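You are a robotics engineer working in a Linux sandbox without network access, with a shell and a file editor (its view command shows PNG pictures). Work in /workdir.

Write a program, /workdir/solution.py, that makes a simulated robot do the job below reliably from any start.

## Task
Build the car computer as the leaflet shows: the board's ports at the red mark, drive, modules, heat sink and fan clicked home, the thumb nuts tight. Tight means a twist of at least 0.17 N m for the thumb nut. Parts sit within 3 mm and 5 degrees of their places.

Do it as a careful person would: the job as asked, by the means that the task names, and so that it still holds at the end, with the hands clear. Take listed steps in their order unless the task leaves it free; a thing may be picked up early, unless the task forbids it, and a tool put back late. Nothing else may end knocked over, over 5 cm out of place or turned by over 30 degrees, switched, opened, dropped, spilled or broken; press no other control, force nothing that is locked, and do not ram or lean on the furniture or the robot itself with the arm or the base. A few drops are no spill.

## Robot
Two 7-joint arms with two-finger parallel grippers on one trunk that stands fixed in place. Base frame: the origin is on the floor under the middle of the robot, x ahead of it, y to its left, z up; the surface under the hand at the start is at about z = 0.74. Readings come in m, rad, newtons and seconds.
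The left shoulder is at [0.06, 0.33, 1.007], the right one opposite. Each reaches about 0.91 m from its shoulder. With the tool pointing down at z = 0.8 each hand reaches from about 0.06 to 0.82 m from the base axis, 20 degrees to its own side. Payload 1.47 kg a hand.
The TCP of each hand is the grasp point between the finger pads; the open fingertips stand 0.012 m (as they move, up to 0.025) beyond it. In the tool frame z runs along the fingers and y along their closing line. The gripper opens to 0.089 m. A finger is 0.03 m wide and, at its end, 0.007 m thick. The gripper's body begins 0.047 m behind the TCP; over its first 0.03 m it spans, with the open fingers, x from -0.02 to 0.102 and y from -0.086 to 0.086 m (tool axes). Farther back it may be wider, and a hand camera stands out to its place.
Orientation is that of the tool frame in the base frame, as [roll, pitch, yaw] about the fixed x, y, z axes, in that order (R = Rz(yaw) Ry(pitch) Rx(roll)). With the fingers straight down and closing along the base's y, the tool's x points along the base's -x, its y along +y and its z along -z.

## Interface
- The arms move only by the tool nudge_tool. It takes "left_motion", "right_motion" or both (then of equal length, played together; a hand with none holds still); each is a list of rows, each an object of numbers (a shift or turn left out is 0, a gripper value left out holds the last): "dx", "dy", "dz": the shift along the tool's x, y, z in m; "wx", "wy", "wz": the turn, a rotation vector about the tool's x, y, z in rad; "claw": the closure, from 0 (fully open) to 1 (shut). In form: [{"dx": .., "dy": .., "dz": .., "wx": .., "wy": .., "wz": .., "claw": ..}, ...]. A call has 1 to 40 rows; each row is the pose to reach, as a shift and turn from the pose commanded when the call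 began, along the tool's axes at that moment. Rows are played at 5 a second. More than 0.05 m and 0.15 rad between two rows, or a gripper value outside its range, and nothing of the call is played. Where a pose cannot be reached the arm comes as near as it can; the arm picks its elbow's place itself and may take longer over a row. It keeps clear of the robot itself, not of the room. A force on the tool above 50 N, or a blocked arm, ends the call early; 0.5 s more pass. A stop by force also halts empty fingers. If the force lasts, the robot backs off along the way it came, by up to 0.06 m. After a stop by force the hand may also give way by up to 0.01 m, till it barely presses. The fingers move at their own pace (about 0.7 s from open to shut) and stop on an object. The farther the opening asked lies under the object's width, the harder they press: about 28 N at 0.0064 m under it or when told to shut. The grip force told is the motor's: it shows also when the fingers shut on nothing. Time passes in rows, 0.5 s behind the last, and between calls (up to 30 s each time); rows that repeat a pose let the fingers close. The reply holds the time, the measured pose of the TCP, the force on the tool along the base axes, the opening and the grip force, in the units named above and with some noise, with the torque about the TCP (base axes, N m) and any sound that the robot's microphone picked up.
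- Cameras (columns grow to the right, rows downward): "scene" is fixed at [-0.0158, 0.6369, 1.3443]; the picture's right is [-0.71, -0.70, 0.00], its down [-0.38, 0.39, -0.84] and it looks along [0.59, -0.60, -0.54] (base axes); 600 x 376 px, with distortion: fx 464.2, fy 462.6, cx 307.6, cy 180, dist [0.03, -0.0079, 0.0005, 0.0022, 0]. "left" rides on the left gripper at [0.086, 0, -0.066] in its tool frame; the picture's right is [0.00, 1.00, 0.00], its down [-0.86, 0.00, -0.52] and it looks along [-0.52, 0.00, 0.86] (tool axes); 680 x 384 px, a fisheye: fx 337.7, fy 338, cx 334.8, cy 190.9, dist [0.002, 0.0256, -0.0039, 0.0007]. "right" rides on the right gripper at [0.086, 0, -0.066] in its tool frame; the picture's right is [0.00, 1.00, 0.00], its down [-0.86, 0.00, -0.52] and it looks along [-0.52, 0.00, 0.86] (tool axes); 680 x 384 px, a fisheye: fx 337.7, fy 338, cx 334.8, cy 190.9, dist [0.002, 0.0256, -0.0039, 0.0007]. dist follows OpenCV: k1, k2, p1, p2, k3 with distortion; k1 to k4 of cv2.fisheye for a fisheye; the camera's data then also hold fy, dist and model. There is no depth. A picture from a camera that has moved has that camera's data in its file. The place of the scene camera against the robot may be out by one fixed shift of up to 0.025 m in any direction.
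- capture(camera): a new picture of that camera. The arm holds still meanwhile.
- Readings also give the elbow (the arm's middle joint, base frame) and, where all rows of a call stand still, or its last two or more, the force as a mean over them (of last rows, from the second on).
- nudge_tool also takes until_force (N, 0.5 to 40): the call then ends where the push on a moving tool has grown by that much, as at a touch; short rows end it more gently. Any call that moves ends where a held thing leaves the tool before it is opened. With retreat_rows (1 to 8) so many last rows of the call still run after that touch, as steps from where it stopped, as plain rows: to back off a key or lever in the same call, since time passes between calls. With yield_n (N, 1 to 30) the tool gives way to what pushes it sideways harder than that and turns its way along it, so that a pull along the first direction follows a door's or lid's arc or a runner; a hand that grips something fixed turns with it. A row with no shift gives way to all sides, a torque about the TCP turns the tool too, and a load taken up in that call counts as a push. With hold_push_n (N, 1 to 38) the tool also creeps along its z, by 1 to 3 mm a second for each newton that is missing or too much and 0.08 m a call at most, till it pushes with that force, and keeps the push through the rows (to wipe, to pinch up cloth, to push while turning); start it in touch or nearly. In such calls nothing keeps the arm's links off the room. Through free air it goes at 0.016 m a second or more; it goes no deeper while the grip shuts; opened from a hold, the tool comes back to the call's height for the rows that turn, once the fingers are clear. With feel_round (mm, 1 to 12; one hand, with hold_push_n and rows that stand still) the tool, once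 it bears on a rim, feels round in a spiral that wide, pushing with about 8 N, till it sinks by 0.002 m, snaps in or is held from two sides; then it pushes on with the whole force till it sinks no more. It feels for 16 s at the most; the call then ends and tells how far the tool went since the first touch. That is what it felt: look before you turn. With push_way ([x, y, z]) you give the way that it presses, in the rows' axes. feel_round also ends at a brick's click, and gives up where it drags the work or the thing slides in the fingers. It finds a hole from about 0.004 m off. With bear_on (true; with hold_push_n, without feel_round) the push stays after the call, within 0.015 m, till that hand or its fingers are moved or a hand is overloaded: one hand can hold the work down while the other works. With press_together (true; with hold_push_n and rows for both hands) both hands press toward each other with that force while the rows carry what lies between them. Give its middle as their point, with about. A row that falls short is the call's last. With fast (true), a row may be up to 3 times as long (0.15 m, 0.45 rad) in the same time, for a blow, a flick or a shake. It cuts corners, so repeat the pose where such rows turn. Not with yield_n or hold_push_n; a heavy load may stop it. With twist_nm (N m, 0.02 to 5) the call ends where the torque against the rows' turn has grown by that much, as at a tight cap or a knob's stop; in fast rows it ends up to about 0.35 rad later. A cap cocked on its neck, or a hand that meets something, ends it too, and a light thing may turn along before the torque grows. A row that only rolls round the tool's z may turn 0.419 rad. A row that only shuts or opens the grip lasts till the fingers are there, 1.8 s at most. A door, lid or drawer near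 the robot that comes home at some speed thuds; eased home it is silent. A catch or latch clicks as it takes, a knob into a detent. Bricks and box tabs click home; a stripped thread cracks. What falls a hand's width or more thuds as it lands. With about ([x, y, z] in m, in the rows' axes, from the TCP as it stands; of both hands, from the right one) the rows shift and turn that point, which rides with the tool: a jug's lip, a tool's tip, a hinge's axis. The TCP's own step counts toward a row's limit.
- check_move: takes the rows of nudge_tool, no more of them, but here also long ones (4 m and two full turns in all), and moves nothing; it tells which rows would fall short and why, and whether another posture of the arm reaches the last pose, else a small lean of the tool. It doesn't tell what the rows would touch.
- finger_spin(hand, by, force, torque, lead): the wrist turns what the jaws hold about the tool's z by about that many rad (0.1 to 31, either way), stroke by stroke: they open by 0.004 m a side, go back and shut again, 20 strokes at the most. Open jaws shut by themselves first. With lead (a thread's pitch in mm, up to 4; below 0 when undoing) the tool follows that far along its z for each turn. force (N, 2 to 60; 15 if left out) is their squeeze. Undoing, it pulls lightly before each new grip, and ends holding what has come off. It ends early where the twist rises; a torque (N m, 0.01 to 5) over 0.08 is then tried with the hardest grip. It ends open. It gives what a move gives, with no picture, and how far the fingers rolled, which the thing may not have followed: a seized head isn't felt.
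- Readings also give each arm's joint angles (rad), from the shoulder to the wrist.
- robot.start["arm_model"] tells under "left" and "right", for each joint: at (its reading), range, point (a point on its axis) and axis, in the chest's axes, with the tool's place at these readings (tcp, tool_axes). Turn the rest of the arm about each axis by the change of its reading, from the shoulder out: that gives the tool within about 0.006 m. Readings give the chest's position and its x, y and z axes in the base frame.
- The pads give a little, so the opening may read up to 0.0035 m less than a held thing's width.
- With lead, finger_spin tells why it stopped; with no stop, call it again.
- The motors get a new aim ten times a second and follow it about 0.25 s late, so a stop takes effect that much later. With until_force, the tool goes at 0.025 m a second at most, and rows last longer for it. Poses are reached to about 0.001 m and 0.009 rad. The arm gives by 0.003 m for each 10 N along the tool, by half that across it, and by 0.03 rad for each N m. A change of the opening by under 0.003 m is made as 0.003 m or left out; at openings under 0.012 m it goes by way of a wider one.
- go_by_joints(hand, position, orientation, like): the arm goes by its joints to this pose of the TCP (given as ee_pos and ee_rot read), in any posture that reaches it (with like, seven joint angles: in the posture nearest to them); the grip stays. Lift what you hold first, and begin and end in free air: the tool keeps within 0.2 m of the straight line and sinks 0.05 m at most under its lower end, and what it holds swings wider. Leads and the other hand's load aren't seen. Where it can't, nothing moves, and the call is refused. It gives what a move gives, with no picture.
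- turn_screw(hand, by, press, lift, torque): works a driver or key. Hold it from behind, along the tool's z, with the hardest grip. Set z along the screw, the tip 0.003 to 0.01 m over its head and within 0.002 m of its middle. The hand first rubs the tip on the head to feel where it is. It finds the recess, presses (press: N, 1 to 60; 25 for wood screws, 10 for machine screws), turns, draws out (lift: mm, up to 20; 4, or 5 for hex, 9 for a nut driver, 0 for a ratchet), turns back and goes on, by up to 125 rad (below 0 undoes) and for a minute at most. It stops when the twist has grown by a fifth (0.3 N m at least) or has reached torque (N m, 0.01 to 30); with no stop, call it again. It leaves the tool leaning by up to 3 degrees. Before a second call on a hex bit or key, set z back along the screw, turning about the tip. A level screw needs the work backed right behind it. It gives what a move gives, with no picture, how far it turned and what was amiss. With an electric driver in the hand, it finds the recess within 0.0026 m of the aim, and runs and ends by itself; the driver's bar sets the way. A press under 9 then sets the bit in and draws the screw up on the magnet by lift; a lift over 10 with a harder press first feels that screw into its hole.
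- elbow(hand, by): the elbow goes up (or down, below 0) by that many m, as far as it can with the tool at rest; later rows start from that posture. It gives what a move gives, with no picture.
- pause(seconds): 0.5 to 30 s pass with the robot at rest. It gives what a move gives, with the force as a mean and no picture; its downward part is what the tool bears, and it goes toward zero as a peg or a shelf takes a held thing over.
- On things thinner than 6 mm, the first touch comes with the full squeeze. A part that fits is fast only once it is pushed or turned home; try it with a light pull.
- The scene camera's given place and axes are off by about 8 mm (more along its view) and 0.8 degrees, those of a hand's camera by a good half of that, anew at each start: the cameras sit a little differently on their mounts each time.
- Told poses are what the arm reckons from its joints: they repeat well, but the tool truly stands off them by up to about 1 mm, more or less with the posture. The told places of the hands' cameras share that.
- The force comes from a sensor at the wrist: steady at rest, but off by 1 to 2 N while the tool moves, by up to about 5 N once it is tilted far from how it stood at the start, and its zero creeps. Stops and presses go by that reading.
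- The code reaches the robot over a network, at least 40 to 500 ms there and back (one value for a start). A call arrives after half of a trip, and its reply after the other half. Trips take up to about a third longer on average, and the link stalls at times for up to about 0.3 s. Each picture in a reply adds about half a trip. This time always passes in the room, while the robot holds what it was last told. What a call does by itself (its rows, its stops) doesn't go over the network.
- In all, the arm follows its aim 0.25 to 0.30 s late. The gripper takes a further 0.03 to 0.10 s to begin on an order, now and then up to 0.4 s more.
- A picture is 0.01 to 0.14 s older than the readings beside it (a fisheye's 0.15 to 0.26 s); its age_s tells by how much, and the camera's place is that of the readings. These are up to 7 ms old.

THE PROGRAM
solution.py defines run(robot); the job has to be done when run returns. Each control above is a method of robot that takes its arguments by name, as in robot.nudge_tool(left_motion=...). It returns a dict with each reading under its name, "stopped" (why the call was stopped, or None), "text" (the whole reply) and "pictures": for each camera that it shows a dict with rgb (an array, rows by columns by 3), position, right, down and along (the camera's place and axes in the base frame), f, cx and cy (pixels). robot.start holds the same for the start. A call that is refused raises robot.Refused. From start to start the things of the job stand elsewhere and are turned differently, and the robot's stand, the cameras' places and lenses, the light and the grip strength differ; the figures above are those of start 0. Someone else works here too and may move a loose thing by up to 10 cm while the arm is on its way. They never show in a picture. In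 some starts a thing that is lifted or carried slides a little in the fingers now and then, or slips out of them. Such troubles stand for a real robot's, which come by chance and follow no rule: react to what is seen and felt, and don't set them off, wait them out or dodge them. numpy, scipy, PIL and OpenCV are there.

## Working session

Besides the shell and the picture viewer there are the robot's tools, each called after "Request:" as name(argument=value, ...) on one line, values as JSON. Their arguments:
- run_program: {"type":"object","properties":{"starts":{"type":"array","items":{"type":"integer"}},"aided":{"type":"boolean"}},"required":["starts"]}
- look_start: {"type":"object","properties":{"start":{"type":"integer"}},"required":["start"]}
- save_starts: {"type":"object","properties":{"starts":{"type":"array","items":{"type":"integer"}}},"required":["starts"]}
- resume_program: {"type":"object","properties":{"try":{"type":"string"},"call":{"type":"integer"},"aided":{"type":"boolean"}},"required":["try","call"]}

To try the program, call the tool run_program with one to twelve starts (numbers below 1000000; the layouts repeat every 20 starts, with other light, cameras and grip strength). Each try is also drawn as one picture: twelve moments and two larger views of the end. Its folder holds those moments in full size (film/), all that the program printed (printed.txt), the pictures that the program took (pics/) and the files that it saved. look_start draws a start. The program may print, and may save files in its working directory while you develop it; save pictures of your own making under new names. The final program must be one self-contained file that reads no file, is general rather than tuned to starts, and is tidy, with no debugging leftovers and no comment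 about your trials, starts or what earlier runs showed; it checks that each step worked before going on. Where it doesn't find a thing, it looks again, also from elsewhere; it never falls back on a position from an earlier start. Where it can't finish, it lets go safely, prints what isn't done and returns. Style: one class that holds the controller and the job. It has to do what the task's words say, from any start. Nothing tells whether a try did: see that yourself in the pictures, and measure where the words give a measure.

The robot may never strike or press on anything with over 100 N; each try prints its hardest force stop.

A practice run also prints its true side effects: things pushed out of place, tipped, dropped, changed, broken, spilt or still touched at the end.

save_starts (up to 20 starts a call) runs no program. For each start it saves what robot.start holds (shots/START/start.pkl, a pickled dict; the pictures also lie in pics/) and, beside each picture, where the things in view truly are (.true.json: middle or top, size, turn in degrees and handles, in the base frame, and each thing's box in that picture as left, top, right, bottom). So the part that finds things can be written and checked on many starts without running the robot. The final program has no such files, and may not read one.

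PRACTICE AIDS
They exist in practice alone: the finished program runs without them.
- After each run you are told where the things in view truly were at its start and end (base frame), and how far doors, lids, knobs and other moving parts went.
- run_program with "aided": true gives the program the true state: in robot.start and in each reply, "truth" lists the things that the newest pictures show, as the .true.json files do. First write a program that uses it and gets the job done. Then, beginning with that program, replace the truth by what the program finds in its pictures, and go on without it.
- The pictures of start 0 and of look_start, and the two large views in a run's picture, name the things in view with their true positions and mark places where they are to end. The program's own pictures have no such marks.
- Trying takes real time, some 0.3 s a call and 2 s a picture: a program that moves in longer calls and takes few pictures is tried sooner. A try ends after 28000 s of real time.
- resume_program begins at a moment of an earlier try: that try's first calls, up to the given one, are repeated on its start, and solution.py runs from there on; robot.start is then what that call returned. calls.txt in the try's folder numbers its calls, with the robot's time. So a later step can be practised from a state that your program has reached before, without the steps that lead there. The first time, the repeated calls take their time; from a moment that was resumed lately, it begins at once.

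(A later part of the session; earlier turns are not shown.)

```bash
cd /workdir && cat src/a_head.py src/f1_move.py
```

```text
"""Build the small car computer: drive, board, modules, heat sink, fan, spacers, cover and thumb nuts.

Every part is found by fitting its shape to pictures of the hand cameras, which are calibrated first
on the chassis and on the fingers. A part is measured again in the fingers, against the place where it
goes, before it is set in, and each step is checked by feel and by sight.
Poses are 4 x 4 matrices in the base frame, in metres; shapes are written in millimetres.
"""
import contextlib
import functools
import itertools
from types import SimpleNamespace

import cv2
import numpy as np
from scipy.spatial.transform import Rotation

MM = 0.001
HANDS = ("left", "right")
UP = np.array([0.0, 0.0, 1.0])
FULL_OPENING = 0.0888


# ---------------------------------------------------------------- poses

def pose(place=(0, 0, 0), turn=(0, 0, 0)):
    """Pose from a place and a rotation vector or matrix."""
    result = np.eye(4)
    result[:3, :3] = turn if np.ndim(turn) == 2 else cv2.Rodrigues(np.asarray(turn, float))[0]
    result[:3, 3] = place
    return result


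def shift(x=0.0, y=0.0, z=0.0):
    return pose((x, y, z))


def spin(x=0.0, y=0.0, z=0.0):
    return pose(turn=(x, y, z))


def invert(a):
    return np.linalg.inv(a)


def carry(a, points):
    return np.asarray(points) @ a[:3, :3].T + a[:3, 3]


def twist(a):
    """A pose as six numbers: its shift and its rotation vector."""
    return np.r_[a[:3, 3], Rotation.from_matrix(a[:3, :3]).as_rotvec()]


def unit(v):
    return v / (np.linalg.norm(v, axis=-1, keepdims=True) + 1e-12)


def swing(a, b):
    """The shortest rotation that takes direction a to direction b."""
    axis = np.cross(a, b)
    angle = np.arctan2(np.linalg.norm(axis), np.dot(a, b))
    return pose(turn=angle * (unit(axis) if np.linalg.norm(axis) > 1e-9 else np.array([1.0, 0, 0])))


def heading(a):
    return np.arctan2(a[1, 0], a[0, 0])


def tilt(a):
    return np.arccos(np.clip(a[2, 2], -1, 1))


def fingers_down(yaw=0.0, lean=0.0):
    """Tool orientation; at yaw 0 the camera looks along x, and lean swings the fingertips that way."""
    return spin(z=yaw) @ spin(y=np.pi - lean)


def tip_length(opening):
    """How far the fingertips stand beyond the TCP."""
    return np.sqrt(0.055 ** 2 - (opening / 2 - 0.009) ** 2) - 0.030


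# ---------------------------------------------------------------- arms

def make_arm(model, chest):
    points = np.array(model["point"]) + chest
    axes = unit(np.array(model["axis"]))
    tool = pose(np.array(model["tcp"]) + chest, np.array(model["tool_axes"]).T)
    return SimpleNamespace(rest=np.array(model["at"]), limits=np.array(model["range"]), points=points,
                           axes=axes, tool=tool, shoulder=points[0], side=-np.sign(axes[0, 2]))


def forward(arm, joints):
    """The tool's pose, and a point and the direction of each joint's axis."""
    chain, points, axes = np.eye(4), np.zeros((7, 3)), np.zeros((7, 3))
    for k in range(7):
        points[k], axes[k] = carry(chain, arm.points[k]), chain[:3, :3] @ arm.axes[k]
        turn = cv2.Rodrigues(arm.axes[k] * (joints[k] - arm.rest[k]))[0]
        chain = chain @ pose(arm.points[k] - turn @ arm.points[k], turn)
    return chain @ arm.tool, points, axes


def spare_reach(arm, tool):
    """By how much the arm is short of being stretched at this pose."""
    along = tool[:3, 2]
    wrist = tool[:3, 3] - 0.247 * along - arm.shoulder
    axial = wrist @ along
    return 0.649 - np.hypot(axial, np.linalg.norm(wrist - axial * along) - 0.076)


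def bearing(arm, point):
    return np.arctan2(point[1] - arm.shoulder[1], point[0] - arm.shoulder[0])


def wrist_roll(arm, tool):
    """About where the last joint stands at this pose."""
    upright = swing(tool[:3, 2], -UP) @ tool @ spin(y=np.pi)
    return (arm.side * (heading(upright) - bearing(arm, carry(tool, -0.247 * UP)))) % (2 * np.pi) - np.pi


def posture(arm, tool):
    """Joint angles for a pose with the elbow up and room to the joints' limits and to the arm's own column, or None."""
    if spare_reach(arm, tool) < 0.002:
        return None
    way = bearing(arm, carry(tool, -0.247 * UP))
    lean = np.arcsin(tool[:2, 2] @ [np.cos(way), np.sin(way)])
    joints = np.array([-arm.side * way, 0.3, 0.0, 1.8, 0.0, 1.04 - lean, wrist_roll(arm, tool)])
    ease = np.array([0.0, 0.0, 1.0, 0.0, 0.5, 0.0, 0.0])
    low, high = arm.limits[:, 0] + 0.12, arm.limits[:, 1] - 0.12
    weight = np.array([300, 300, 300, 100, 100, 100])
    for _ in range(40):
        now, points, axes = forward(arm, joints)
        miss = np.r_[tool[:3, 3] - now[:3, 3], twist(tool @ invert(now))[3:]]
        slope = np.r_[np.cross(axes, now[:3, 3] - points).T, axes.T] * weight[:, None]
        excess = np.clip(joints, low, high) - joints
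        stiff = 100.0 * (excess != 0)
        step = np.linalg.solve(slope.T @ slope + np.diag(ease + stiff + 0.3),
                               slope.T @ (miss * weight) - ease * joints + stiff * excess)
        joints = joints + step * min(1.0, 0.4 / (np.abs(step).max() + 1e-9))
        if np.abs(step).max() < 2e-3:
            break
    reached = np.abs(miss[:3]).max() < 0.001 and np.abs(miss[3:]).max() < 0.005
    off_column = np.linalg.norm((points[5] - arm.shoulder)[:2]) > 0.158
    return joints if reached and off_column and np.abs(excess).max() < 0.04 and abs(joints[2]) < 0.9 else None


def legs(arm, first, last):
    """The postures that split a move by the joints so that the tool stays near the straight line of each leg."""
    places = np.array([forward(arm, joints)[0][:3, 3] for joints in np.linspace(first, last, 9)])
    bulge = np.abs(places - np.linspace(places[0], places[-1], 9)) / [0.12, 0.12, 0.03]
    return np.linspace(first, last, 2 + int(np.sqrt(bulge.max())))[1:]


def rightmost(arm, joints):
    """How far to the right the arm reaches, with the housing that stands out from its elbow."""
    _, points, axes = forward(arm, joints)
    return min(points[:, 1].min() - 0.06, points[3, 1] - 0.118 * abs(axes[3, 1]))


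def raised(arm, tool, height):
    """The pose lifted to at least that height, and drawn in as far as the arm's reach demands."""
    tool = shift(z=max(height - tool[2, 3], 0)) @ tool
    inward = unit((arm.shoulder - tool[:3, 3]) * [1, 1, 0])
    return shift(*(inward * 1.1 * max(0.004 - spare_reach(arm, tool), 0))) @ tool


# ---------------------------------------------------------------- cameras

def to_pixels(view, points):
    """Pixels of points given in the camera's frame (fisheye model)."""
    radius = np.hypot(points[..., 0], points[..., 1]) + 1e-9
    angle = np.minimum(np.arctan2(radius, points[..., 2]), 1.6)
    a2, k = angle * angle, view.dist
    bent = angle * (1 + a2 * (k[0] + a2 * (k[1] + a2 * (k[2] + a2 * k[3]))))
    return points[..., :2] * (bent / radius)[..., None] * view.focal + view.centre


def to_rays(view, pixels):
    """Unit rays in the camera's frame."""
    flat = (np.asarray(pixels, float) - view.centre) / view.focal
    bent = np.hypot(flat[..., 0], flat[..., 1]) + 1e-9
    angle, k = bent, view.dist
    for _ in range(6):
        a2 = angle * angle
        angle = bent / (1 + a2 * (k[0] + a2 * (k[1] + a2 * (k[2] + a2 * k[3]))))
    return np.concatenate([flat * (np.sin(angle) / bent)[..., None], np.cos(angle)[..., None]], -1)


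def camera_of(view):
    return view.tool @ view.eye.mount


def project(view, points):
    return to_pixels(view, carry(invert(camera_of(view)), points))


def on_level(view, pixels, height):
    """Where the rays of these pixels meet a level plane."""
    camera = camera_of(view)
    rays = to_rays(view, pixels) @ camera[:3, :3].T
    return camera[:3, 3] + rays * ((height - camera[2, 3]) / np.minimum(rays[..., 2], -0.05))[..., None]


def sample(image, pixels):
    """Bilinear samples of an image; zero outside it."""
    flat = np.asarray(pixels, np.float32).reshape(-1, 2)
    count = len(flat)
    grid = np.resize(flat, (count // 1024 + 1, 1024, 2)) if count else np.zeros((1, 1, 2), np.float32)
    values = cv2.remap(image, grid, None, cv2.INTER_LINEAR)
    return values.reshape(-1, *image.shape[2:])[:count].reshape(*np.shape(pixels)[:-1], *image.shape[2:])


# ---------------------------------------------------------------- the robot and its job

ROW_KEYS = ("dx", "dy", "dz", "wx", "wy", "wz")
PARKING = dict(left=shift(0.30, 0.47, 1.03) @ fingers_down(1.6), right=shift(0.30, -0.33, 1.03) @ fingers_down(-1.6))
HOVER = 0.045
OVER_POSTS = TABLE + 0.1
HEIGHTS = TABLE + np.array([0.13, 0.16, 0.20, 0.25, 0.32])
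STEEP = (1.05, 1.25)
# How much wider than a thing the jaws open and how far they keep from others, from roomy to tight.
ROOM = ((0.014, 0.005), (0.008, 0.0025), (0.005, 0.001))
# How many there are of each part, and the score at which the pictures are taken to show one.
STOCK = dict(board=(1, 0.4), drive=(1, 0.45), fan=(1, 0.45), sink=(1, 0.42), cover=(1, 0.35), spacer=(4, 0.5),
             nut=(4, 0.42), memory=(1, 0.3), power=(1, 0.3))
# Where on their mat the modules' holders are.
HOLDERS = dict(memory=[shift(0.075, -0.075, 0.008) @ spin(z=np.pi / 2)], power=[shift(-0.002, -0.08, 0.008) @ spin(z=np.pi / 2)])
# The leaflet's steps: the part, what it goes onto, its seat on that, and how far over the seat it begins to enter.
STEPS = ([("drive", "chassis", (0, 0, 9.5), 6.2), ("board", "chassis", (0, 0, 29), 58.5),
          ("power", "board", (-5, -44, 2), 6.8), ("memory", "board", (36, 0, 2), 6.8),
          ("sink", "board", (-18, 3, 4), 2.7), ("fan", "board", (-18, 3, 19), 3)]
         + [("spacer", "chassis", (x, y, 31), 56.7) for x, y in POSTS] + [("cover", "chassis", (0, 0, 73), 14.7)]
         + [("nut", "chassis", (x, y, 77), 10.7) for x, y in POSTS])
CLICKING = ("drive", "power", "memory", "sink", "fan")
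NUT_TORQUE = 0.22


class Builder:
    """Drives the two arms, keeps track of where everything is, and builds the computer.

    A step that fails raises RuntimeError; the part is then looked for again and the step is repeated.
    """

    def __init__(self, robot):
        self.robot, self.state, self.sound = robot, robot.start, ""
        chest = np.array(robot.start["chest position"])
        self.arms = {hand: make_arm(robot.start["arm_model"][hand], chest) for hand in HANDS}
        self.eyes = {hand: SimpleNamespace(mount=MOUNT, wood=[]) for hand in HANDS}
        self.offsets = {hand: np.zeros(3) for hand in HANDS}
        self.things, self.mats, self.tried, self.aims, self.drawn = [], [], [], {}, np.zeros(3)
        self.variety = itertools.cycle((0, 0, 0.7, -0.5, 0.35))
        self.room = self.add("room", shift(0.2, -0.5, TABLE))
        self.chassis = self.add("chassis", shift(0.55, 0, TABLE))

    # ------------------------------------------------------------ where things are

    def add(self, kind, place):
        """Note a thing. Its holder is None, a hand or the thing that it is built onto; at is its pose on that."""
        thing = SimpleNamespace(identity=object(), kind=kind, shape=SHAPES[kind], holder=None, at=place)
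        self.things.append(thing)
        return thing

    def place_of(self, thing):
        if thing is None:
            return np.eye(4)
        return self.tool(thing) if thing in HANDS else self.place_of(thing.holder) @ thing.at

    def middle_of(self, thing):
        return carry(self.place_of(thing), thing.shape.middle)

    def put(self, thing, place, holder):
        thing.holder, thing.at = holder, invert(self.place_of(holder)) @ place

    def obstacles(self, *apart):
        return [(thing.shape, self.place_of(thing)) for thing in self.things
                if thing.holder not in HANDS and thing not in apart]

    def held(self, hand):
        return next((thing for thing in self.things if thing.holder == hand), None)

    def loose(self, kinds=STOCK):
        return [thing for thing in self.things if thing.kind in kinds and thing.holder is None]

    def count(self, kind):
        return sum(thing.kind == kind for thing in self.things)

    def mounted(self):
        return [thing for thing in self.things if thing.holder not in (None, *HANDS)]

    # ------------------------------------------------------------ moving

    def call(self, control, **arguments):
        """Use one of the robot's controls, listen for a catch taking or letting go, and tell why it stopped, if it did."""
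        try:
            self.state = getattr(self.robot, control)(**arguments)
        except self.robot.Refused as refusal:
            raise RuntimeError(f"{control} was refused: {refusal}") from refusal
        heard = self.state["text"].partition("heard:")[2].partition("\n")[0]
        if "snap" in heard or "pop" in heard:
            self.sound = max("snap", "pop", key=heard.rfind)
        return self.state["stopped"]

    def tool(self, hand):
        turn = Rotation.from_euler("xyz", self.state[hand + "_ee_rot"]).as_matrix()
        return pose(self.state[hand + "_ee_pos"] + self.offsets[hand], turn)

    def joints(self, hand):
        return np.array(self.state[hand + "_joint angles"])

    def opening(self, hand):
        return self.state[hand + "_gripper_width"]

    def play(self, hand, rows, **options):
        stopped = self.call("nudge_tool", **{hand + "_motion": rows}, **options)
        load = self.held(hand)
        if load and self.opening(hand) < load.grip.width / 2:
            raise RuntimeError(f"the {load.kind} has slipped out of the fingers")
        return stopped

    def move(self, hand, goal, step=0.03, **options):
        """Move along a straight line, in rows of about that length."""
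        way = twist(invert(self.tool(hand)) @ goal)
        count = int(np.clip(np.ceil(max(np.linalg.norm(way[:3]) / step, np.linalg.norm(way[3:]) / 0.12)), 1, 40))
        rows = [dict(zip(ROW_KEYS, (way * (k + 1) / count).tolist())) for k in range(count)]
        return self.play(hand, rows, **options)

    def approach(self, hand, goal):
        """Move close to things, and stop at a touch."""
        if self.move(hand, goal, 0.01, until_force=6) and np.linalg.norm((goal - self.tool(hand))[:3, 3]) > 0.003:
            raise RuntimeError("the hand has met something on its way")

    def settle(self, hand, goal):
        """Correct the pose a few times, since the joints move in small steps."""
        for _ in range(5):
            miss = np.abs(twist(invert(self.tool(hand)) @ goal))
            there = miss[:2].max() < 0.0003 and miss[2] < 0.0008 and miss[3:].max() < 0.004
            if there or self.move(hand, goal, until_force=6):
                break

    def touch_down(self, hand, depth):
        """Go down gently till the load bears, by that depth at the most."""
        self.move(hand, shift(z=-depth) @ self.tool(hand), 0.003, until_force=3.5, yield_n=2)

    def push(self, hand, force, radius=0.0):
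        """Push down with a force, giving way to the sides, either on the spot or while going round a circle."""
        axes = self.tool(hand)[:3, :3]
        angles = np.linspace(0, 2 * np.pi, 8 + int(radius / 0.00014))
        circle = np.c_[np.cos(angles), np.sin(angles), 0 * angles] * radius @ axes
        rows = [dict(zip(ROW_KEYS, point.tolist())) for point in circle] + [{}]
        self.play(hand, rows, hold_push_n=force, yield_n=4 if radius else 1, push_way=(-UP @ axes).tolist())

    def press(self, hand):
        """Press down firmly, and ease off by steps, or the arm would pull as it springs back."""
        for force in (12, 30, 12, 3):
            self.push(hand, force)

    def jaws(self, hand, opening):
        self.play(hand, [dict(claw=float(np.clip(1 - opening / FULL_OPENING, 0, 1)))])

    def is_clear(self, hand, joints, margin, obstacles):
        """Whether gripper, load and arm keep their distance in this posture."""
        arm, load = self.arms[hand], self.held(hand)
        wall = min(self.room.at[1, 3] + 0.012, rightmost(arm, self.joints(hand)) - 0.004)
        tool = forward(arm, joints)[0]
        bodies = [(hull_shape(round(self.opening(hand), 3)), tool)] + ([(load.shape, tool @ load.at)] if load else [])
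        return rightmost(arm, joints) > wall and gap(bodies, obstacles, margin) >= margin

    def rise(self, hand, height):
        if self.tool(hand)[2, 3] < height - 0.002:
            stopped = self.move(hand, raised(self.arms[hand], self.tool(hand), height))
            if stopped:
                raise RuntimeError(stopped)

    def route(self, hand, goal):
        """The lowest height at which the arm is free to cross over to a pose, with the pose and the posture there; or None."""
        arm, start, obstacles = self.arms[hand], self.tool(hand), self.obstacles()
        for height in HEIGHTS:
            over = raised(arm, goal, height)
            first = posture(arm, raised(arm, start, height)) if height > max(start[2, 3], HEIGHTS[0]) + 0.002 else self.joints(hand)
            last = posture(arm, over)
            if first is not None and last is not None:
                count = 4 + int(np.abs(last - first) @ [30, 30, 20, 20, 10, 10, 4])
                if all(self.is_clear(hand, joints, 0.014, obstacles) for joints in np.linspace(first, last, count)):
                    return height, over, last
        return None

    def travel(self, hand, goal):
        """Go to a pose in free air: up, across by the joints, and down; if need be by way of the parking place."""
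        if goal is not PARKING[hand]:
            self.park(HANDS[hand == "left"])
        self.rise(hand, HEIGHTS[0])
        route = self.route(hand, goal)
        if not route and goal is not PARKING[hand]:
            self.park(hand)
            route = self.route(hand, goal)
        if not route:
            raise RuntimeError("there is no free way for the arm")
        arm, (height, over, last) = self.arms[hand], route
        self.rise(hand, height)
        for joints in legs(arm, self.joints(hand), last):
            tool = over if np.allclose(joints, last) else forward(arm, joints)[0]
            stopped = self.call("go_by_joints", hand=hand, position=(tool[:3, 3] - self.offsets[hand]).tolist(),
                                orientation=Rotation.from_matrix(tool[:3, :3]).as_euler("xyz").tolist(), like=joints.tolist())
            if stopped:
                raise RuntimeError(stopped)
        if over[2, 3] > goal[2, 3] + 0.002:
            self.approach(hand, goal)

    def is_parked(self, hand):
        return np.linalg.norm((self.tool(hand) - PARKING[hand])[:3, 3]) < 0.03

    def park(self, hand):
        if not self.is_parked(hand):
            self.travel(hand, PARKING[hand])
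```

```bash
cd /workdir && cat src/f2_see.py src/f3_plan.py src/g_run.py dev/log.py dev/toptest.py dev/cl.sh
```

```text
    # ------------------------------------------------------------ looking

    def shoot(self, hand):
        self.play(hand, [{}])
        picture = self.robot.capture(camera=hand)["pictures"][hand]
        return make_view(picture, self.tool(hand), self.eyes[hand], self.opening(hand))

    def look(self, hand, point, distance, yaw, lean):
        """Aim the hand's camera at a point, as nearly as asked as the arm and the room allow, and take a picture."""
        arm, obstacles = self.arms[hand], self.obstacles()
        for farther, more_yaw, more_lean in itertools.product(
                (0, 0.04, 0.1, 0.2), (0, 0.4, -0.4, 0.9, -0.9, np.pi), (0, 0.25, -0.25, 0.5, -0.5)):
            turn = fingers_down(yaw + more_yaw, lean + more_lean)
            tool = shift(*(point - carry(turn @ MOUNT, [0, 0, distance + farther]))) @ turn
            postures = (posture(arm, step) for step in (tool, raised(arm, tool, HEIGHTS[0])))
            if all(joints is not None and self.is_clear(hand, joints, 0.02, obstacles) for joints in postures):
                self.travel(hand, tool)
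                return self.shoot(hand)
        raise RuntimeError("the camera can't be brought to a place")

    def nearer_hand(self, point):
        return self.held("left") and "right" or self.held("right") and "left" or HANDS[int(point[1] < 0)]

    def survey(self, hand, point, distance=0.33):
        """Three wide pictures of the table around a point; from time to time the fingers hide other spots."""
        if not self.held(hand) and self.opening(hand) < 0.08:
            self.jaws(hand, FULL_OPENING)
        yaws = np.array([4.7, 3.0, 0.9]) + next(self.variety)
        views = [self.look(hand, point, distance, self.arms[hand].side * yaw, -0.25) for yaw in yaws]
        for view in views:
            learn_wood(view)
        return views

    def region(self, middle, reach, height=0.0):
        """Two corners of the part of the table around a point."""
        low = np.maximum(middle[:2] - reach, self.room.at[:2, 3])
        return np.array([[*low, TABLE], [*(middle[:2] + reach), TABLE + height]])

    def chassis_places(self, views, reach):
        """Likely poses of the chassis near its last one, by its own colours and by those of the board on it."""
        places = []
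        for thing in [self.chassis] + [thing for thing in self.mounted() if thing.kind == "board"]:
            probe = probes(thing.kind, KEY_COLOUR[thing.kind])
            maps = [colour_maps(view, probe.colours, []) for view in views]
            region = self.region(self.middle_of(self.chassis), reach) + (self.place_of(thing)[2, 3] - TABLE) * UP
            places += [on_table(place) for place in propose(probe, views, maps, region)]
        return places

    def calibrate(self, hand, views):
        """Fit the mount of the hand's camera on the chassis, which the given views show; tell where the hand sees it."""
        for least in (0.8, 0.75, 0.65, 0.5):
            self.chassis.at = (self.chassis_places(views, 0.3) + [self.chassis.at])[0]
            views = [self.look(hand, self.middle_of(self.chassis), 0.2, self.arms[hand].side * yaw, lean)
                     for yaw, lean in ((0.5, 0.2), (1.8, -0.1), (3.3, -0.25), (4.7, 0.15))]
            for view in views:
                learn_wood(view)
            match, place, mount = fit_mount(self.chassis.shape, self.chassis_places(views, 0.1)[:3], views)
            self.eyes[hand].mount = mount if match > least else MOUNT
            if match > least:
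                return place, views
            views = self.survey(hand, self.middle_of(self.chassis))
        raise RuntimeError("the chassis is not to be seen")

    def get_to_know(self):
        """Calibrate both cameras, and find the chassis, the mats, the leaflet, the table's corner and the parts."""
        self.things, self.mats = [self.room, self.chassis], []
        views = [self.shoot(hand) for hand in HANDS]
        for view in views:
            learn_wood(view)
        # The right hand or its elbow may start close to the wall, and come away from it before going anywhere else.
        self.park("left")
        self.move("right", shift(y=max(PARKING["right"][1, 3] + 0.02 - self.tool("right")[1, 3], 0)) @ self.tool("right"))
        self.travel("right", pose(self.tool("right")[:3, 3], PARKING["right"][:3, :3]))
        close, wide, known = [], {}, None
        for hand in HANDS[::-1]:
            seen, views = self.calibrate(hand, views)
            if known is None or np.linalg.norm((known - seen)[:2, 3]) > 0.008:
                known = on_table(seen)
            self.offsets[hand] += (known - seen)[:3, 3]
            for view in views:
                view.tool = shift(*(known - seen)[:3, 3]) @ view.tool
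            self.chassis.at = known
            beside = known[:3, 3] + [0, 0.26 * self.arms[hand].side, 0]
            close, wide[hand], kind = close + views, self.survey(hand, beside), hand + "_mat"
            place = find_patch(wide[hand], "brown", 2 * SHAPES[kind].half[:2], beside)
            self.mats.append(self.add(kind, fit_level(kind, place, wide[hand], [], (8, 6, 4, 3, 2, 2)).pose))
        middle, views = (self.mats[0].at + self.mats[1].at)[:3, 3] / 2, wide["left"] + wide["right"]
        place = find_patch(close + views, "white", (0.03, 0.43), middle + [0.18, 0, 0]) @ shift(-0.019)
        self.add("leaflet", fit_level("leaflet", place @ spin(y=-LEAFLET_SLOPE), views, [], (14, 8, 6, 4, 3, 2, 2)).pose)
        self.room.at = shift(*find_corner(views, middle), TABLE)
        self.find_missing([(wide[hand], self.region(mat.at[:3, 3], 0.26, 0.017)) for hand, mat in zip(HANDS[::-1], self.mats)])
        self.find_missing([(close + views, self.region(middle, 0.25, 0.017))])

    def is_possible(self, kind, place):
        """Whether a loose part can be in this pose: not in the table or in another thing, and within reach."""
        shape = SHAPES[kind]
        middle = carry(place, shape.middle)
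        # A part that is high over the table may have one of the chassis' posts through its middle.
        taken = self.obstacles(self.room, *self.mats, self.chassis if middle[2] > TABLE + 0.035 else None)
        return (lowest(shape, place) > TABLE - 0.005 and self.best_reach(middle)[0] > -0.08
                and distance_from(taken, middle[None]) > min(0.003, shape.half.min() / 3))

    def find_missing(self, areas, known=None, on_top=False):
        """Look for the parts whose places are not known, in areas given by their views and their regions.

        It takes less to be believed for a part that is found where it was known to be.
        """
        ground = [(mat.shape, mat.at) for mat in self.mats]
        for kind, (count, least) in STOCK.items():
            hints = [known.at] if known and known.kind == kind else []
            likely = [self.mats[-1].at @ holder for holder in HOLDERS.get(kind, [])] + self.aims.get(kind, []) * on_top
            for _ in range(min(count, 2)):
                if self.count(kind) == count:
                    break
                others = self.obstacles(self.room, *self.mats)
                results = [result for views, region in areas
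                           for result in detect(kind, views, region, others, ground, hints + likely, on_top)]
                for result in sorted(results, key=lambda result: -result.score):
                    again = hints and np.linalg.norm(carry(result.pose, known.shape.middle) - self.middle_of(known)) < 0.006
                    enough = 0.8 * least if again and result.match > 0.45 else min(least + 0.12 * on_top, 0.55)
                    if result.score > enough and self.count(kind) < count and self.is_possible(kind, result.pose):
                        self.add(kind, result.pose)

    def take_stock(self, views, middle, reach, known=None):
        """Measure the loose parts around a point anew, forget those that are gone, and look for the missing ones."""
        for thing in self.loose():
            if np.linalg.norm(self.middle_of(thing) - middle) < reach:
                result = measure(thing.kind, thing.at, views, self.obstacles(thing, self.room))
                if result.match > 0.45:
                    thing.at = result.pose
                elif result.match < 0.25 and result.count > 30:
                    self.things.remove(thing)
        self.find_missing([(views, self.region(middle, reach, 0.017))], known)
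        self.find_missing([(views, self.region(middle, reach, 0.09))], known, on_top=True)

    def look_round(self, point, distance=0.33):
        """Bring what is known of the chassis and of the parts around a point up to date."""
        point = np.r_[point[:2], TABLE]
        views = self.survey(self.nearer_hand(point), point, distance)
        if np.linalg.norm(self.middle_of(self.chassis) - point) < 0.2:
            results = []
            for place in [self.chassis.at] + self.chassis_places(views, 0.13):
                blockers = [(thing.shape, place @ invert(self.chassis.at) @ self.place_of(thing))
                            for thing in self.mounted() if thing.kind != "cover"]
                results.append(fit_level("chassis", place, views, blockers, (12, 8, 6, 4, 3, 2, 2)))
            self.chassis.at = max(results, key=lambda result: result.match).pose
        self.take_stock(views, point, distance * 2 / 3)

    def inspect(self, thing):
        """Look closely at a loose part across two opposite corners; give the part that is there and the pictures."""
        middle = self.middle_of(thing)
        hand = self.nearer_hand(middle)
        aside = bearing(self.arms[hand], middle) + np.pi / 2
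        diagonal = aside + (heading(thing.at) - aside) % (np.pi / 2) - np.pi / 4
        self.jaws(hand, FULL_OPENING)
        views = [self.look(hand, middle, 0.15 + thing.shape.radius, yaw, 0.1) for yaw in (diagonal, diagonal + np.pi)]
        self.things.remove(thing)
        self.take_stock(views, middle, 0.1, thing)
        found = min(self.loose([thing.kind]), key=lambda other: np.linalg.norm(self.middle_of(other) - middle), default=None)
        if found is None or np.linalg.norm(self.middle_of(found) - middle) > 0.03:
            raise RuntimeError(f"the {thing.kind} is not where it was")
        if found.kind == "sink":
            found.at = fins_along_y(found.at, views)
        if found.kind == "memory" and tilt(found.at) > 0.5:
            found.at = contacts_down(found.at, views)
        return found, views

    def measure_load(self, view, load):
        """Measure how a part sits in the fingers; since it was taken it can only have slid down between the pads."""
        place, blockers, across = view.tool @ load.grip.at, self.obstacles(self.room), load.grip.at[1, :3] ** 2
        firm = np.r_[0.0003 - 0.0001 * across, 0.004 + 0.006 * across]
        loose = firm + np.r_[0.004 * place[2, :3] ** 2, 0.1 * across * (load.shape.radius > 0.06)]
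        results = [fit(load.shape, place, [view], firm, (3, 2, 2), blockers)]
        results[0].match += 0.08
        # Seen edge-on, the memory's length can't be told from its height.
        for drop in (3, 7, 11) if load.kind != "memory" else ():
            results.append(fit(load.shape, shift(z=-drop * MM) @ place, [view], loose, (8, 5, 3, 2, 2), blockers))
        load.at = invert(view.tool) @ max(results, key=lambda result: result.match).pose

    def aim(self, hand, base):
        """Measure the part in the fingers and the thing that it goes onto, in the same picture."""
        view, load, root = self.shoot(hand), self.held(hand), base.holder or base
        self.measure_load(view, load)
        root.at = on_table(root.at)
        blockers = [(thing.shape, self.place_of(thing)) for thing in self.things
                    if thing not in (base, self.room) and thing.kind != "cover"]
        before = self.place_of(base)
        result = fit_near(base.shape, before, view, blockers)
        if result.match < 0.3:
            raise RuntimeError(f"the {base.kind} is not where it was")
        root.at = result.pose @ invert(before) @ root.at

    # ------------------------------------------------------------ planning

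    def stance(self, hand, thing, grip, places, bound=np.inf):
        """Of the places of a thing, the one where the hand can best take or leave it; None if none is under the bound."""
        arm, obstacles, best = self.arms[hand], self.obstacles(thing), None
        for cost, place in sorted(((strain(arm, place @ grip.hold), place) for place in places), key=lambda pair: pair[0]):
            tool = place @ grip.hold
            hover = tool @ shift(z=-HOVER)
            seated = place is not grip.start and tilt(place) < 0.1 and (place[2, 3] > TABLE + 0.009 or thing.kind == "memory")
            high = shift(z=OVER_POSTS - place[2, 3]) @ tool if seated else hover
            if cost >= bound:
                break
            if (min(spare_reach(arm, tool), spare_reach(arm, high)) < 0.003
                    or np.linalg.norm((tool - PARKING[HANDS[hand == "left"]])[:2, 3]) < 0.21):
                continue
            way = [tool, tool @ shift(z=-HOVER / 2), hover, shift(z=0.025) @ hover, shift(z=0.05) @ hover]
            for tightness, (extra, margin) in enumerate(ROOM):
                opening, lift, least = min(grip.width + extra, FULL_OPENING), shift(z=margin), margin - 0.0003
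                hulls = [(hull_shape(opening), lift @ step) for step in way]
                if (cost + tightness < bound and gap([(hull_shape(grip.width), lift @ tool)], obstacles, margin) > least
                        and gap(hulls, obstacles + [(thing.shape, place)], margin) > least):
                    postures = [posture(arm, step) for step in (tool, raised(arm, high, HEIGHTS[0]))]
                    if all(joints is not None and abs(joints[6]) < 2.75
                           and self.is_clear(hand, joints, 0.018, [(SHAPES["wall"], self.room.at)]) for joints in postures):
                        bound = cost + tightness
                        best = SimpleNamespace(cost=bound, place=place, opening=opening)
                    break
        return best

    def plan(self, thing, goals, slants, tight=False):
        """The easiest way for one hand to take a thing and to leave it at one of the goals, or None."""
        options, best, bound = [], None, np.inf
        for grip in grips(thing.kind, thing.at, goals, slants, tight):
            tool = grip.start @ grip.hold
            # A grip that was tried before, with the thing lying there still, has not worked.
            grip.cost += np.sum(np.abs((np.reshape(self.tried, (-1, 4, 4)) - tool) * [1, 1, 1, 20]).max((1, 2)) < 0.12) ** 2
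            options += [(grip.cost + strain(self.arms[hand], tool), hand, grip) for hand in HANDS]
        for least, hand, grip in sorted(options, key=lambda option: option[0]):
            take = least < bound and self.stance(hand, thing, grip, [grip.start], bound - grip.cost)
            leave = take and self.stance(hand, thing, grip, grip.ends, bound - grip.cost - take.cost)
            if leave:
                bound = grip.cost + take.cost + leave.cost
                best = SimpleNamespace(hand=hand, thing=thing, grip=grip, take=take, leave=leave, cost=bound)
        return best

    def plan_relay(self, thing, hand):
        """A way to stand a thing up where that hand can take it, or else to lay it down where it can be stood up."""
        stages = [self.stands(thing, hand)]
        for rest in RESTS.get(thing.kind, []) if tilt(thing.at) > 0.5 else ():
            stages.append(self.beds(thing, rest, hand, sum(stages, [])))
        return next(filter(None, (self.plan(thing, goals, STEEP, tight) for tight in (False, True) for goals in stages)), None)

    def stands(self, thing, hand):
        """Poses in which a thing can stand upright; the memory can do so only in its holder."""
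        if thing.kind == "memory":
            return alike("memory", self.mats[-1].at @ HOLDERS["memory"][0])
        return self.free_places(thing, np.eye(4), hand)

    def beds(self, thing, rest, hand, goals):
        """Poses in which a thing lies in the given way, and from which it can be brought to one of the goals."""
        lying, helpers = self.free_places(thing, rest, hand), (hand, HANDS[hand == "left"])
        ways = grips(thing.kind, lying[0], goals, STEEP) if lying else []
        for grip, helper in itertools.product(sorted(ways, key=lambda grip: grip.cost)[:24], helpers):
            if self.stance(helper, thing, grip, grip.ends, 6):
                starts = [place @ invert(lying[0]) @ grip.start for place in lying]
                starts = [start for start in starts if self.stance(helper, thing, grip, [start], 6)]
                if starts:
                    return [start @ spin(z=yaw) for start in starts for yaw in (0, np.pi)]
        return []

    def free_places(self, thing, rest, hand):
        """Poses on the table or a mat, near a thing and well in a hand's reach, where it can rest in the given way."""
        obstacles, near, corner = self.obstacles(thing), self.middle_of(thing), self.room.at[:3, 3]
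        room = make_shape(rod("black", 0, 0, np.hypot(*thing.shape.half[:2]) / MM + 12, 1, 45), spacing=6)
        foot = room.points[room.points[:, 2] < 1.5 * MM] - 2 * MM * UP
        spots = np.array(list(itertools.product(corner[0] + np.arange(0.05, 0.33, 0.025),
                                                self.chassis.at[1, 3] + np.arange(-0.35, 0.36, 0.025), (TABLE, TABLE + 0.008))))
        rest, found = shift(z=-lowest(thing.shape, rest)) @ rest, []
        for spot in spots[np.argsort(np.linalg.norm(spots - near, axis=1))]:
            if (len(found) < 8 and spare_reach(self.arms[hand], shift(*spot) @ fingers_down()) > 0.05
                    and np.linalg.norm(spot[:2] - PARKING[HANDS[hand == "left"]][:2, 3]) > 0.24
                    and all(np.linalg.norm(spot - other) > 0.04 for other in found)
                    and distance_from(obstacles, foot + spot).max() < 0 and gap([(room, shift(*spot))], obstacles, MM) > 0):
                found.append(spot)
        return [shift(*spot) @ spin(z=yaw) @ rest for spot in found for yaw in np.arange(16) * np.pi / 8]

    def best_reach(self, point):
        """The spare reach over a point of the arm that has more of it, and that arm."""
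        tool = shift(*point[:2], OVER_POSTS + 0.035) @ fingers_down()
        return max((spare_reach(self.arms[hand], tool), hand) for hand in HANDS)

    def chassis_goals(self):
        """Poses near the chassis' own in which the arms reach all over it, the best first; none if they do so now."""
        def spare(place):
            posts = carry(place, np.c_[POSTS, np.zeros(4)] * MM)
            middle = shift(*place[:2, 3], OVER_POSTS + 0.035) @ fingers_down()
            return min([self.best_reach(post)[0] for post in posts] + [spare_reach(self.arms["left"], middle) - 0.03])

        now, obstacles = self.chassis.at, self.obstacles(self.room, self.chassis, *self.mounted())
        if spare(now) > (0.003 if self.mounted() else 0.012):
            return []
        ways = [np.array([x, y, 0]) for x in np.arange(0, -0.12, -0.01) for y in np.arange(-0.06, 0.061, 0.01)]
        ways.sort(key=lambda way: 0.25 * np.linalg.norm(way) - min(spare(shift(*way) @ now), 0.025))
        goals = (shift(*way) @ now for way in ways if spare(shift(*way) @ now) > spare(now) + 0.005
                 and gap([(self.chassis.shape, shift(*way * part) @ shift(z=-0.005) @ now) for part in (0.5, 1)], obstacles, 0.005) >= 0.005)
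        return list(itertools.islice(goals, 6))


def run(robot):
    Builder(robot).build()

import pickle,traceback,time,copy
np.set_printoptions(precision=1,suppress=True,linewidth=200)
def tw(a): t=twist(a); return np.r_[t[:3]*1e3,np.degrees(t[3:])]
LOG=open('dev.txt','w'); FITS=[]; CAP=2700; TRIES=5
NAMES={'computer chassis':'chassis','main board':'board','clear cover':'cover','red spacer':'spacer','disk drive':'drive','heat sink':'sink','cooling fan':'fan','memory module':'memory','power module':'power','thumb nut':'nut'}
_fit,_detect=fit,detect
def fit(*a,**k):
    r=_fit(*a,**k); FITS.append(r); return r
class Spy:
    def __init__(s,r): s.r=r; s.truth=r.start.get('truth') or []; s.n=0
    def __getattr__(s,k): return getattr(s.r,k)
    def capture(s,**k):
        x=s.r.capture(**k); s.truth=x.get('truth') or []; return x
class TimeUp(Exception): pass
class Dev(Builder):
    views=[]; tag='survey'; ncall=0; marks=[]; cur=None; feeding=False
    def say(s,*a): print('[%4.0f]'%s.state['clock'],*a,file=LOG,flush=True)
    def true(s,kind,near):
        T=[t for t in s.robot.truth if NAMES.get(t['name'])==kind]
        return min(T,key=lambda t:np.linalg.norm(t['centre']-near)) if T else None
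    def vs(s,t,P=None):
        P=s.place_of(t) if P is None else P; c=carry(P,t.shape.middle); T=s.true(t.kind,c)
        if not T: return ''
        m=360/SYMMETRY[t.kind]; y='' if t.kind in ROUND else ' y%.0f'%((np.degrees(heading(P))-T['yaw']+m/2)%m-m/2)
        return '<%s%s t%.0f/%d>'%(((c-T['centre'])*1e3).round().astype(int)[:2 if t.kind=='chassis' else 3],y,np.degrees(tilt(P)),T.get('tilt',0))
    def call(s,control,**k):
        if s.state['clock']>CAP and s.tag!='end': raise TimeUp()
        s.ncall+=1; r=super().call(control,**k); t=s.state['text']
        extra=' | '.join(l for l in t.split('\n') if not l.startswith(('left_','right_','clock','chest','truth')) and 'joints allow' not in l and 'as much as was asked' not in l)
        if extra: s.say('    !',s.ncall,control,extra[:330])
        return r
    def shoot(s,h):
        v=super().shoot(h); s.ncall+=1; v.index=len(s.views)
        s.views.append(dict(hand=h,tool=v.tool,opening=v.opening,tag=s.tag,mount=v.eye.mount,wood=list(v.eye.wood),call=s.ncall,clock=s.state['clock'],truth=s.robot.truth,things=[(t.kind,s.place_of(t),t.holder if t.holder in HANDS else t.holder and t.holder.kind) for t in s.things])); return v
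    def save(s): pickle.dump(dict(views=s.views,marks=s.marks,eyes=s.eyes,offsets=s.offsets),open('log.pkl','wb'))
    def calibrate(s,h,v):
        r=super().calibrate(h,v); s.say('calib',h,'%.2f'%FITS[-1].match,r[0][:3,3]*1e3,tw(invert(MOUNT)@s.eyes[h].mount)); return r
    def find_missing(s,areas,hints=None,on_top=False):
        global detect
        seen={}
        def detect(kind,*a):
            R=_detect(kind,*a); seen.setdefault(kind,[]).extend(R); return R
        old=list(s.things)
        try: super().find_missing(areas,hints,on_top)
        finally: detect=_detect
        for k,R in seen.items():
            new=[t for t in s.things if t.kind==k and t not in old]
            s.say('  find'+'TOP'*on_top,k,' '.join('%.2f(%.2f)%s%s'%(r.score,r.match,(carry(r.pose,SHAPES[k].middle)*1e3).round().astype(int),s.vs(t) or ' t%.0f'%np.degrees(tilt(r.pose))) for r in R for t in new if r.pose is t.at),'| rest',[round(float(r.score),2) for r in sorted(R,key=lambda r:-r.score) if all(np.linalg.norm(carry(r.pose,t.shape.middle)-s.middle_of(t))>0.015 for t in new)][:2])
    def take_stock(s,views,middle,reach,hints=None):
        old=list(s.things); super().take_stock(views,middle,reach,hints)
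        gone=[t.kind for t in old if t not in s.things]
        if gone: s.say('  GONE',gone)
    def inspect(s,t): s.tag='inspect '+t.kind; s.say('inspect',t.kind,'v',len(s.views)); return super().inspect(t)
    def look_round(s,p,*a): s.tag='survey'; s.say('look_round',p*1e3,'v',len(s.views)); super().look_round(p,*a); s.say('  chassis',s.chassis.at[:3,3]*1e3,np.degrees(heading(s.chassis.at)).round(1),s.vs(s.chassis))
    def take(s,p,views):
        s.tag='take '+p.thing.kind; n=len(FITS)
        s.say('take',p.thing.kind,p.hand,'c%.1f w%.0f d%.0f slant %.0f/%.0f open %.0f/%.0f v%d'%(getattr(p,'cost',0),p.grip.width*1e3,p.grip.depth*1e3,np.degrees(slant(p.grip.start@p.grip.hold)),np.degrees(slant(p.leave.place@p.grip.hold)),p.take.opening*1e3,p.leave.opening*1e3,len(s.views)))
        try: super().take(p,views)
        finally:
            if len(FITS)>n: s.say('  last %.2f/%d'%(FITS[n].match,FITS[n].count),tw(invert(p.grip.start)@FITS[n].pose),s.vs(p.thing,FITS[-1].pose),'w %.1f'%(s.opening(p.hand)*1e3))
    def measure_load(s,v,load):
        n=len(FITS); a=load.at; super().measure_load(v,load); R=FITS[n:]; b=max(R,key=lambda r:r.match)
        s.say('  load %.2f/%.2f/%d'%(R[0].match-0.08,max([0]+[r.match for r in R[1:]]),b.count),'SLID' if b is not R[0] else '',tw(invert(v.tool)@b.pose@invert(a)@pose(a[:3,3]))-np.r_[a[:3,3]*1e3,0,0,0],s.vs(load))
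    def aim(s,h,base):
        s.tag='aim '+s.held(h).kind; b=s.place_of(base)
        try: super().aim(h,base)
        finally: s.say('  base v%d %.2f/%d'%(len(s.views)-1,FITS[-1].match,FITS[-1].count),tw(invert(b)@FITS[-1].pose)[[0,1,2,5]],s.vs(base))
    def set_in(s,h,base,seat,rim):
        s.cur=(s.held(h),base,seat); super().set_in(h,base,seat,rim)
    def where(s,tag,h):
        if not s.cur or not s.cur[0].holder==h: return
        t,b,seat=s.cur; e=tw(invert(s.place_of(b)@seat)@s.place_of(t)); s.marks.append((tag,t.kind,len(s.views)-1,s.tool(h),e))
        s.say('   ',tag,e[:3],'F',np.array(s.state[h+'_force']),'M',(np.array(s.state[h+'_moment'])*100).round().astype(int))
    def touch_down(s,h,d): super().touch_down(h,d); s.where('down',h)
    def play(s,h,rows,**k):
        r=super().play(h,rows,**k)
        if 'feel_round' in k: s.where('feel',h)
        return r
    def push(s,h,f,r=0.0): super().push(h,f,r); s.where('push %.1f r%.1f'%(f,r*1e3),h)
    def is_down(s,h,t,base,seat):
        s.tag='confirm '+t.kind; n=len(FITS)
        try: return super().is_down(h,t,base,seat)
        finally:
            b=max(FITS[n:],key=lambda r:r.match); s.say('  confirm v%d %.2f/%d'%(len(s.views)-1,b.match,b.count),tw(invert(s.place_of(base)@seat)@b.pose),s.vs(t,b.pose),'seat',s.vs(t,s.place_of(base)@seat))
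    def put_down(s,h,leave): s.tag='put'; s.cur=None; s.say('put',leave.place[:3,3]*1e3,'t%.0f'%np.degrees(tilt(leave.place))); super().put_down(h,leave)
    def slide(s,t,goals):
        r=super().slide(t,goals)
        if goals: s.say('SLIDE',t.kind,bool(r),s.drawn*1e3)
        return r
    def guard(s,what,f,*a):
        try: return f(*a)
        except RuntimeError as e: s.say('TROUBLE',what,e); raise
        except TimeUp: raise
        except Exception as e: s.say('CRASH',traceback.format_exc()); raise RuntimeError('crash')
        finally: s.save()
    def mount(s,kind,base,seat,rim,f):
        s.say('=====',kind,'try',f,'call',s.ncall); s.guard('',super().mount,kind,base,seat,rim,f)
    def recover(s): s.guard('in recover',super().recover)
    def get_to_know(s): s.guard('at start',super().get_to_know)
    def put_back(s):
        if not (SKIP_BACK and abs(s.first[0]-SKIP_BACK)<0.004): s.guard('put_back',super().put_back)
    def persist(s,action):
        for failures in range(TRIES):
            try:
                if failures: s.recover()
                r=action(failures)
                if not hasattr(s,'first'): s.first=s.chassis.at[:3,3].copy()
                return r
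            except RuntimeError: pass
        kind=getattr(action,'args',['?'])[0]; s.say('SKIP',kind)
        if kind in('?','board','cover'): raise RuntimeError('skip')
        for h in sorted(HANDS,key=s.is_parked): s.stand_down(h)
SKIP_BACK=0
def run(robot):
    s=Dev(Spy(robot))
    try: s.build()
    except TimeUp: s.say('TIME UP')
    finally: s.say('END'); s.save()

# test: parts are only entered while held, and pressed home from the top
del STEPS[6:]
class Top(Dev):
    def mount(s,kind,base,seat,rim,f): s.f=f; super().mount(kind,base,seat,rim,f)
    def press_in(s,h,base,seat,rim,feel):
        if s.f: return super().press_in(h,base,seat,rim,feel)
        s.touch_down(h,s.off_seat(s.held(h),base,seat)[2]+0.004); s.push(h,6); s.push(h,2); return True
    def press_on_top(s,h,t):
        s.say('TOP',t.kind,'slant %.0f'%np.degrees(slant(s.tool(h)))); s.top=(t,)
        try: super().press_on_top(h,t)
        finally: s.top=None
    top=None
    def where(s,tag,h):
        if not s.top: return super().where(tag,h)
        t,b,seat=s.cur; tip=carry(s.tool(h),tip_length(0)*UP)-carry(s.place_of(b)@seat,t.shape.middle+t.shape.half*UP)
        s.say('    top',tag,tip*1e3,'F',np.array(s.state[h+'_force']))
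    def put_back(s): pass
def run(robot):
    s=Top(Spy(robot))
    try: s.build()
    except TimeUp: s.say('TIME UP')
    finally: s.say('END'); s.save()
# cl.sh run t0 t1 regex width : log window without the 'stops so far' noise
awk -v a=$2 -v b=$3 '{t=substr($0,2,4)+0; if(t>=a&&t<=b)print}' runs/$1/dev.txt | sed -E 's/( \| )?stops so far: [0-9]+, the hardest at [0-9]+ N//' | grep -vE '! [0-9]+ (nudge_tool|go_by_joints|finger_spin) *$' | grep -E "$4|TROUBLE|SKIP|CRASH" | cut -c1-${5:-150}
```

```bash
cd /workdir && ls runs | grep 025; for d in runs/025_start*; do n=$(basename $d); echo "== $n"; awk '/===== memory try 0/{f=1} /===== memory try 1|===== sink try 0/{f=0} f' $d/dev.txt | sed -E 's/( \| )?stops so far: [0-9]+, the hardest at [0-9]+ N//' | grep -vE '! [0-9]+ (nudge_tool|go_by_joints|finger_spin) *$' | grep -E "down|push|top|TOP|TROUBLE|heard" | cut -c1-130; done | head -130
```

```text
025_start103
025_start104
025_start106
025_start109
025_start110
025_start114
025_start116
025_start117
== 025_start103
[ 710]     down [-0.5  0.1  3.6] F [0.3 0.8 0.4] M [-15   9   2]
[ 713]     push 6.0 r0.0 [-0.  -0.2  3.3] F [0.2 0.4 5.6] M [-8 13  3]
[ 716]     push 2.0 r0.0 [-1.4  0.5  3.2] F [0.6 0.6 1.6] M [-7  9  3]
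[ 719] TOP memory slant 0
[ 725]     top down [-0.5  0.5  4.2] F [0.5 0.1 1. ]
[ 727]     top push 12.0 r0.0 [3.  1.2 2.6] F [ 1.1  1.4 11.4]
[ 730]     top push 30.0 r0.0 [16.   3.4 -2.8] F [ 8.3 -0.4 26.1]
[ 733]     top push 12.0 r0.0 [20.7  4.4 -2.8] F [ 5.3  0.  10.5]
[ 736]     top push 3.0 r0.0 [21.3  4.5 -2. ] F [2.8 0.  3.8]
[ 737] TROUBLE  the memory does not click home
== 025_start104
[ 372]     down [-0.1 -0.6  6.5] F [ 0.7 -0.5 -0.5] M [ 3 -4 -2]
[ 375]     push 6.0 r0.0 [-0.9 -1.7  6.2] F [-0.1 -0.6  6.4] M [ 6 -9 -1]
[ 377]     push 2.0 r0.0 [-0.  -0.5  6.2] F [-0.4  0.1  3.1] M [ 5 -9 -3]
[ 380] TOP memory slant 0
[ 384]     top down [1.3 0.1 4.4] F [-0.1 -0.3  0.9]
[ 387]     top push 12.0 r0.0 [ 1.1 -3.9  2.9] F [-0.5 -1.  10.8]
[ 389]     top push 30.0 r0.0 [ 1.2 -9.8  0. ] F [-0.7 -1.7 29.6]
[ 392]     top push 12.0 r0.0 [ 1.  -6.2  0.4] F [ 1.4  0.5 12.8]
[ 394]     top push 3.0 r0.0 [-0.2 -4.5  0.6] F [ 0.9 -0.2  3.6]
[ 396] TROUBLE  the memory does not click home
== 025_start106
[ 381]     down [-0.  -0.   4.3] F [-0.1 -0.6 -0.6] M [7 0 0]
[ 383]     push 6.0 r0.0 [-0.9 -1.1  4. ] F [ 0.2 -0.9  6. ] M [-2  7  0]
[ 386]     push 2.0 r0.0 [0.  0.1 4.1] F [ 0.1 -0.6  2.8] M [ 6 -2  1]
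[ 388] TOP memory slant 0
[ 392]     top down [-0.   0.1  4.1] F [ 0.4 -0.5  0.8]
[ 394]     top push 12.0 r0.0 [ 0.9 -3.   2.4] F [-0.7 -1.5 11.5]
[ 396]     top push 30.0 r0.0 [ 3.6 -9.  -0.2] F [ 1.9 -2.7 28. ]
[ 399]     top push 12.0 r0.0 [ 1.9 -5.   0.5] F [ 1.2 -0.4 12.1]
[ 401]     top push 3.0 r0.0 [ 0.8 -3.6  0.7] F [0.5 0.1 2.8]
[ 403] TROUBLE  the memory does not click home
== 025_start109
[ 429]     down [-0.  -0.4  3.4] F [-0.2  0.2  0.4] M [ -1 -10   0]
[ 432]     push 6.0 r0.0 [-1.1 -1.3  2.8] F [ 0.1 -0.4  5.6] M [-4 -5  1]
[ 434]     push 2.0 r0.0 [ 0.2 -0.3  3. ] F [-0.4 -0.3  1.4] M [ -4 -11  -1]
[ 437] TOP memory slant 1
[ 441]     top down [ 1.6 -0.4  4.3] F [-0.4  0.9  1.4]
[ 444]     top push 12.0 r0.0 [ 1.9 -4.9  2.8] F [-1.1 -1.  11.6]
[ 446]     top push 30.0 r0.0 [  2.7 -12.   -0.2] F [ 1.9 -2.5 27. ]
[ 449]     top push 12.0 r0.0 [  2.6 -11.    0.7] F [ 1.3 -1.  11.7]
[ 451]     top push 3.0 r0.0 [ 1.5 -9.4  1.8] F [0.8 0.3 3.6]
[ 453] TROUBLE  the memory does not click home
== 025_start110
[ 412]     down [-0.  -0.4  4. ] F [ 0.  0. -1.] M [0 0 2]
[ 414]     push 6.0 r0.0 [ 0.6 -1.2  3.1] F [ 0.3 -0.5  6.2] M [4 1 1]
[ 417]     push 2.0 r0.0 [-0.2 -0.2  3.1] F [0.  0.1 0.3] M [-6 -2  0]
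[ 420] TOP memory slant 0
[ 424]     top down [0.8 0.2 4.5] F [-0.2 -0.1 -0.1]
[ 426]     top push 12.0 r0.0 [4.5 1.1 2.4] F [ 1.3  0.6 11.6]
[ 428]     top push 30.0 r0.0 [11.4  2.5 -0.3] F [ 3.1  0.1 28.1]
[ 431]     top push 12.0 r0.0 [9.7 2.3 0.9] F [ 0.5 -1.5 11.4]
[ 434]     top push 3.0 r0.0 [7.6 2.6 2.2] F [0.7 0.1 2.9]
[ 435] TROUBLE  the memory does not click home
== 025_start114
[ 456]     down [-1.2 -0.4  3.8] F [0.3 0.4 0.2] M [-4  7  0]
[ 459]     push 6.0 r0.0 [-1.2 -1.5  2.7] F [-0.1  0.5  6.3] M [-1 13  0]
[ 461]     push 2.0 r0.0 [-0.8 -0.5  2.8] F [ 0.9 -0.3  2.2] M [-1  2 -1]
[ 464] TOP memory slant 1
[ 468]     top down [ 0.7 -0.8  4.2] F [0.  0.1 0.4]
[ 471]     top push 12.0 r0.0 [ 1.1 -3.1  2.4] F [-1.  -0.2 12. ]
[ 473]     ! 273 nudge_tool heard: snap
[ 473]     top push 30.0 r0.0 [  0.1 -12.4  -4.3] F [-0.2 -3.7 28.5]
[ 476]     top push 12.0 r0.0 [ -0.4 -10.7  -3.3] F [ 0.7 -0.2 12.8]
[ 478]     top push 3.0 r0.0 [-0.4 -8.7 -2.5] F [0.6 0.6 3.8]
== 025_start116
[ 428]     down [0.8 0.3 4.4] F [ 0.3 -0.2 -0.7] M [-3 -2  0]
[ 431]     push 6.0 r0.0 [ 1.7 -0.4  4. ] F [-0.5 -0.8  5.8] M [ 5 -4  0]
[ 433]     push 2.0 r0.0 [0.2 0.5 3.9] F [ 0.1 -0.1  2.5] M [-2  1  0]
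[ 436] TOP memory slant 1
[ 440]     top down [1.5 0.3 4.6] F [-0.1 -0.4  0.3]
[ 443]     top push 12.0 r0.0 [7.1 1.3 2.2] F [ 1.6  0.6 11.6]
[ 445]     top push 30.0 r0.0 [ 18.    7.8 -22.2] F [2.3 2.4 9.9]
[ 448]     top push 12.0 r0.0 [ 17.9   7.7 -22.5] F [ 0.2  0.  11.7]
[ 450]     top push 3.0 r0.0 [ 16.    7.8 -22.6] F [0.8 0.  3.6]
[ 452] TROUBLE  the memory does not click home
== 025_start117
[ 414]     down [0.3 0.2 3. ] F [ 0.5 -0.5  0.1] M [ 3 10  2]
[ 417]     push 6.0 r0.0 [ 1.4 -0.1  2.5] F [-0.3 -0.2  5.8] M [10  8  4]
[ 420]     push 2.0 r0.0 [0.2 0.1 2.7] F [ 0.5 -0.5  3.2] M [-3  7  0]
[ 422] TOP memory slant 0
[ 428]     top down [ 0.8 -0.1  4.3] F [ 0.1 -0.5  1.2]
[ 430]     top push 12.0 r0.0 [ 6.6 -0.2  2.8] F [ 2.1  0.5 11.5]
[ 433]     ! 228 nudge_tool  | stopped in row 9 (left hand): the force on the tool passed its limit at 50 N (the readings are from
[ 433]     top push 30.0 r0.0 [ 15.1   2.4 -24.4] F [ 0.2 -1.9  3.2]
[ 436]     top push 12.0 r0.0 [ 17.    1.9 -26.1] F [ 1.4 -1.3 10.3]
[ 439]     top push 3.0 r0.0 [ 16.5   2.5 -25.3] F [ 0.4 -1.1  4.3]
[ 440] TROUBLE  the memory does not click home
```

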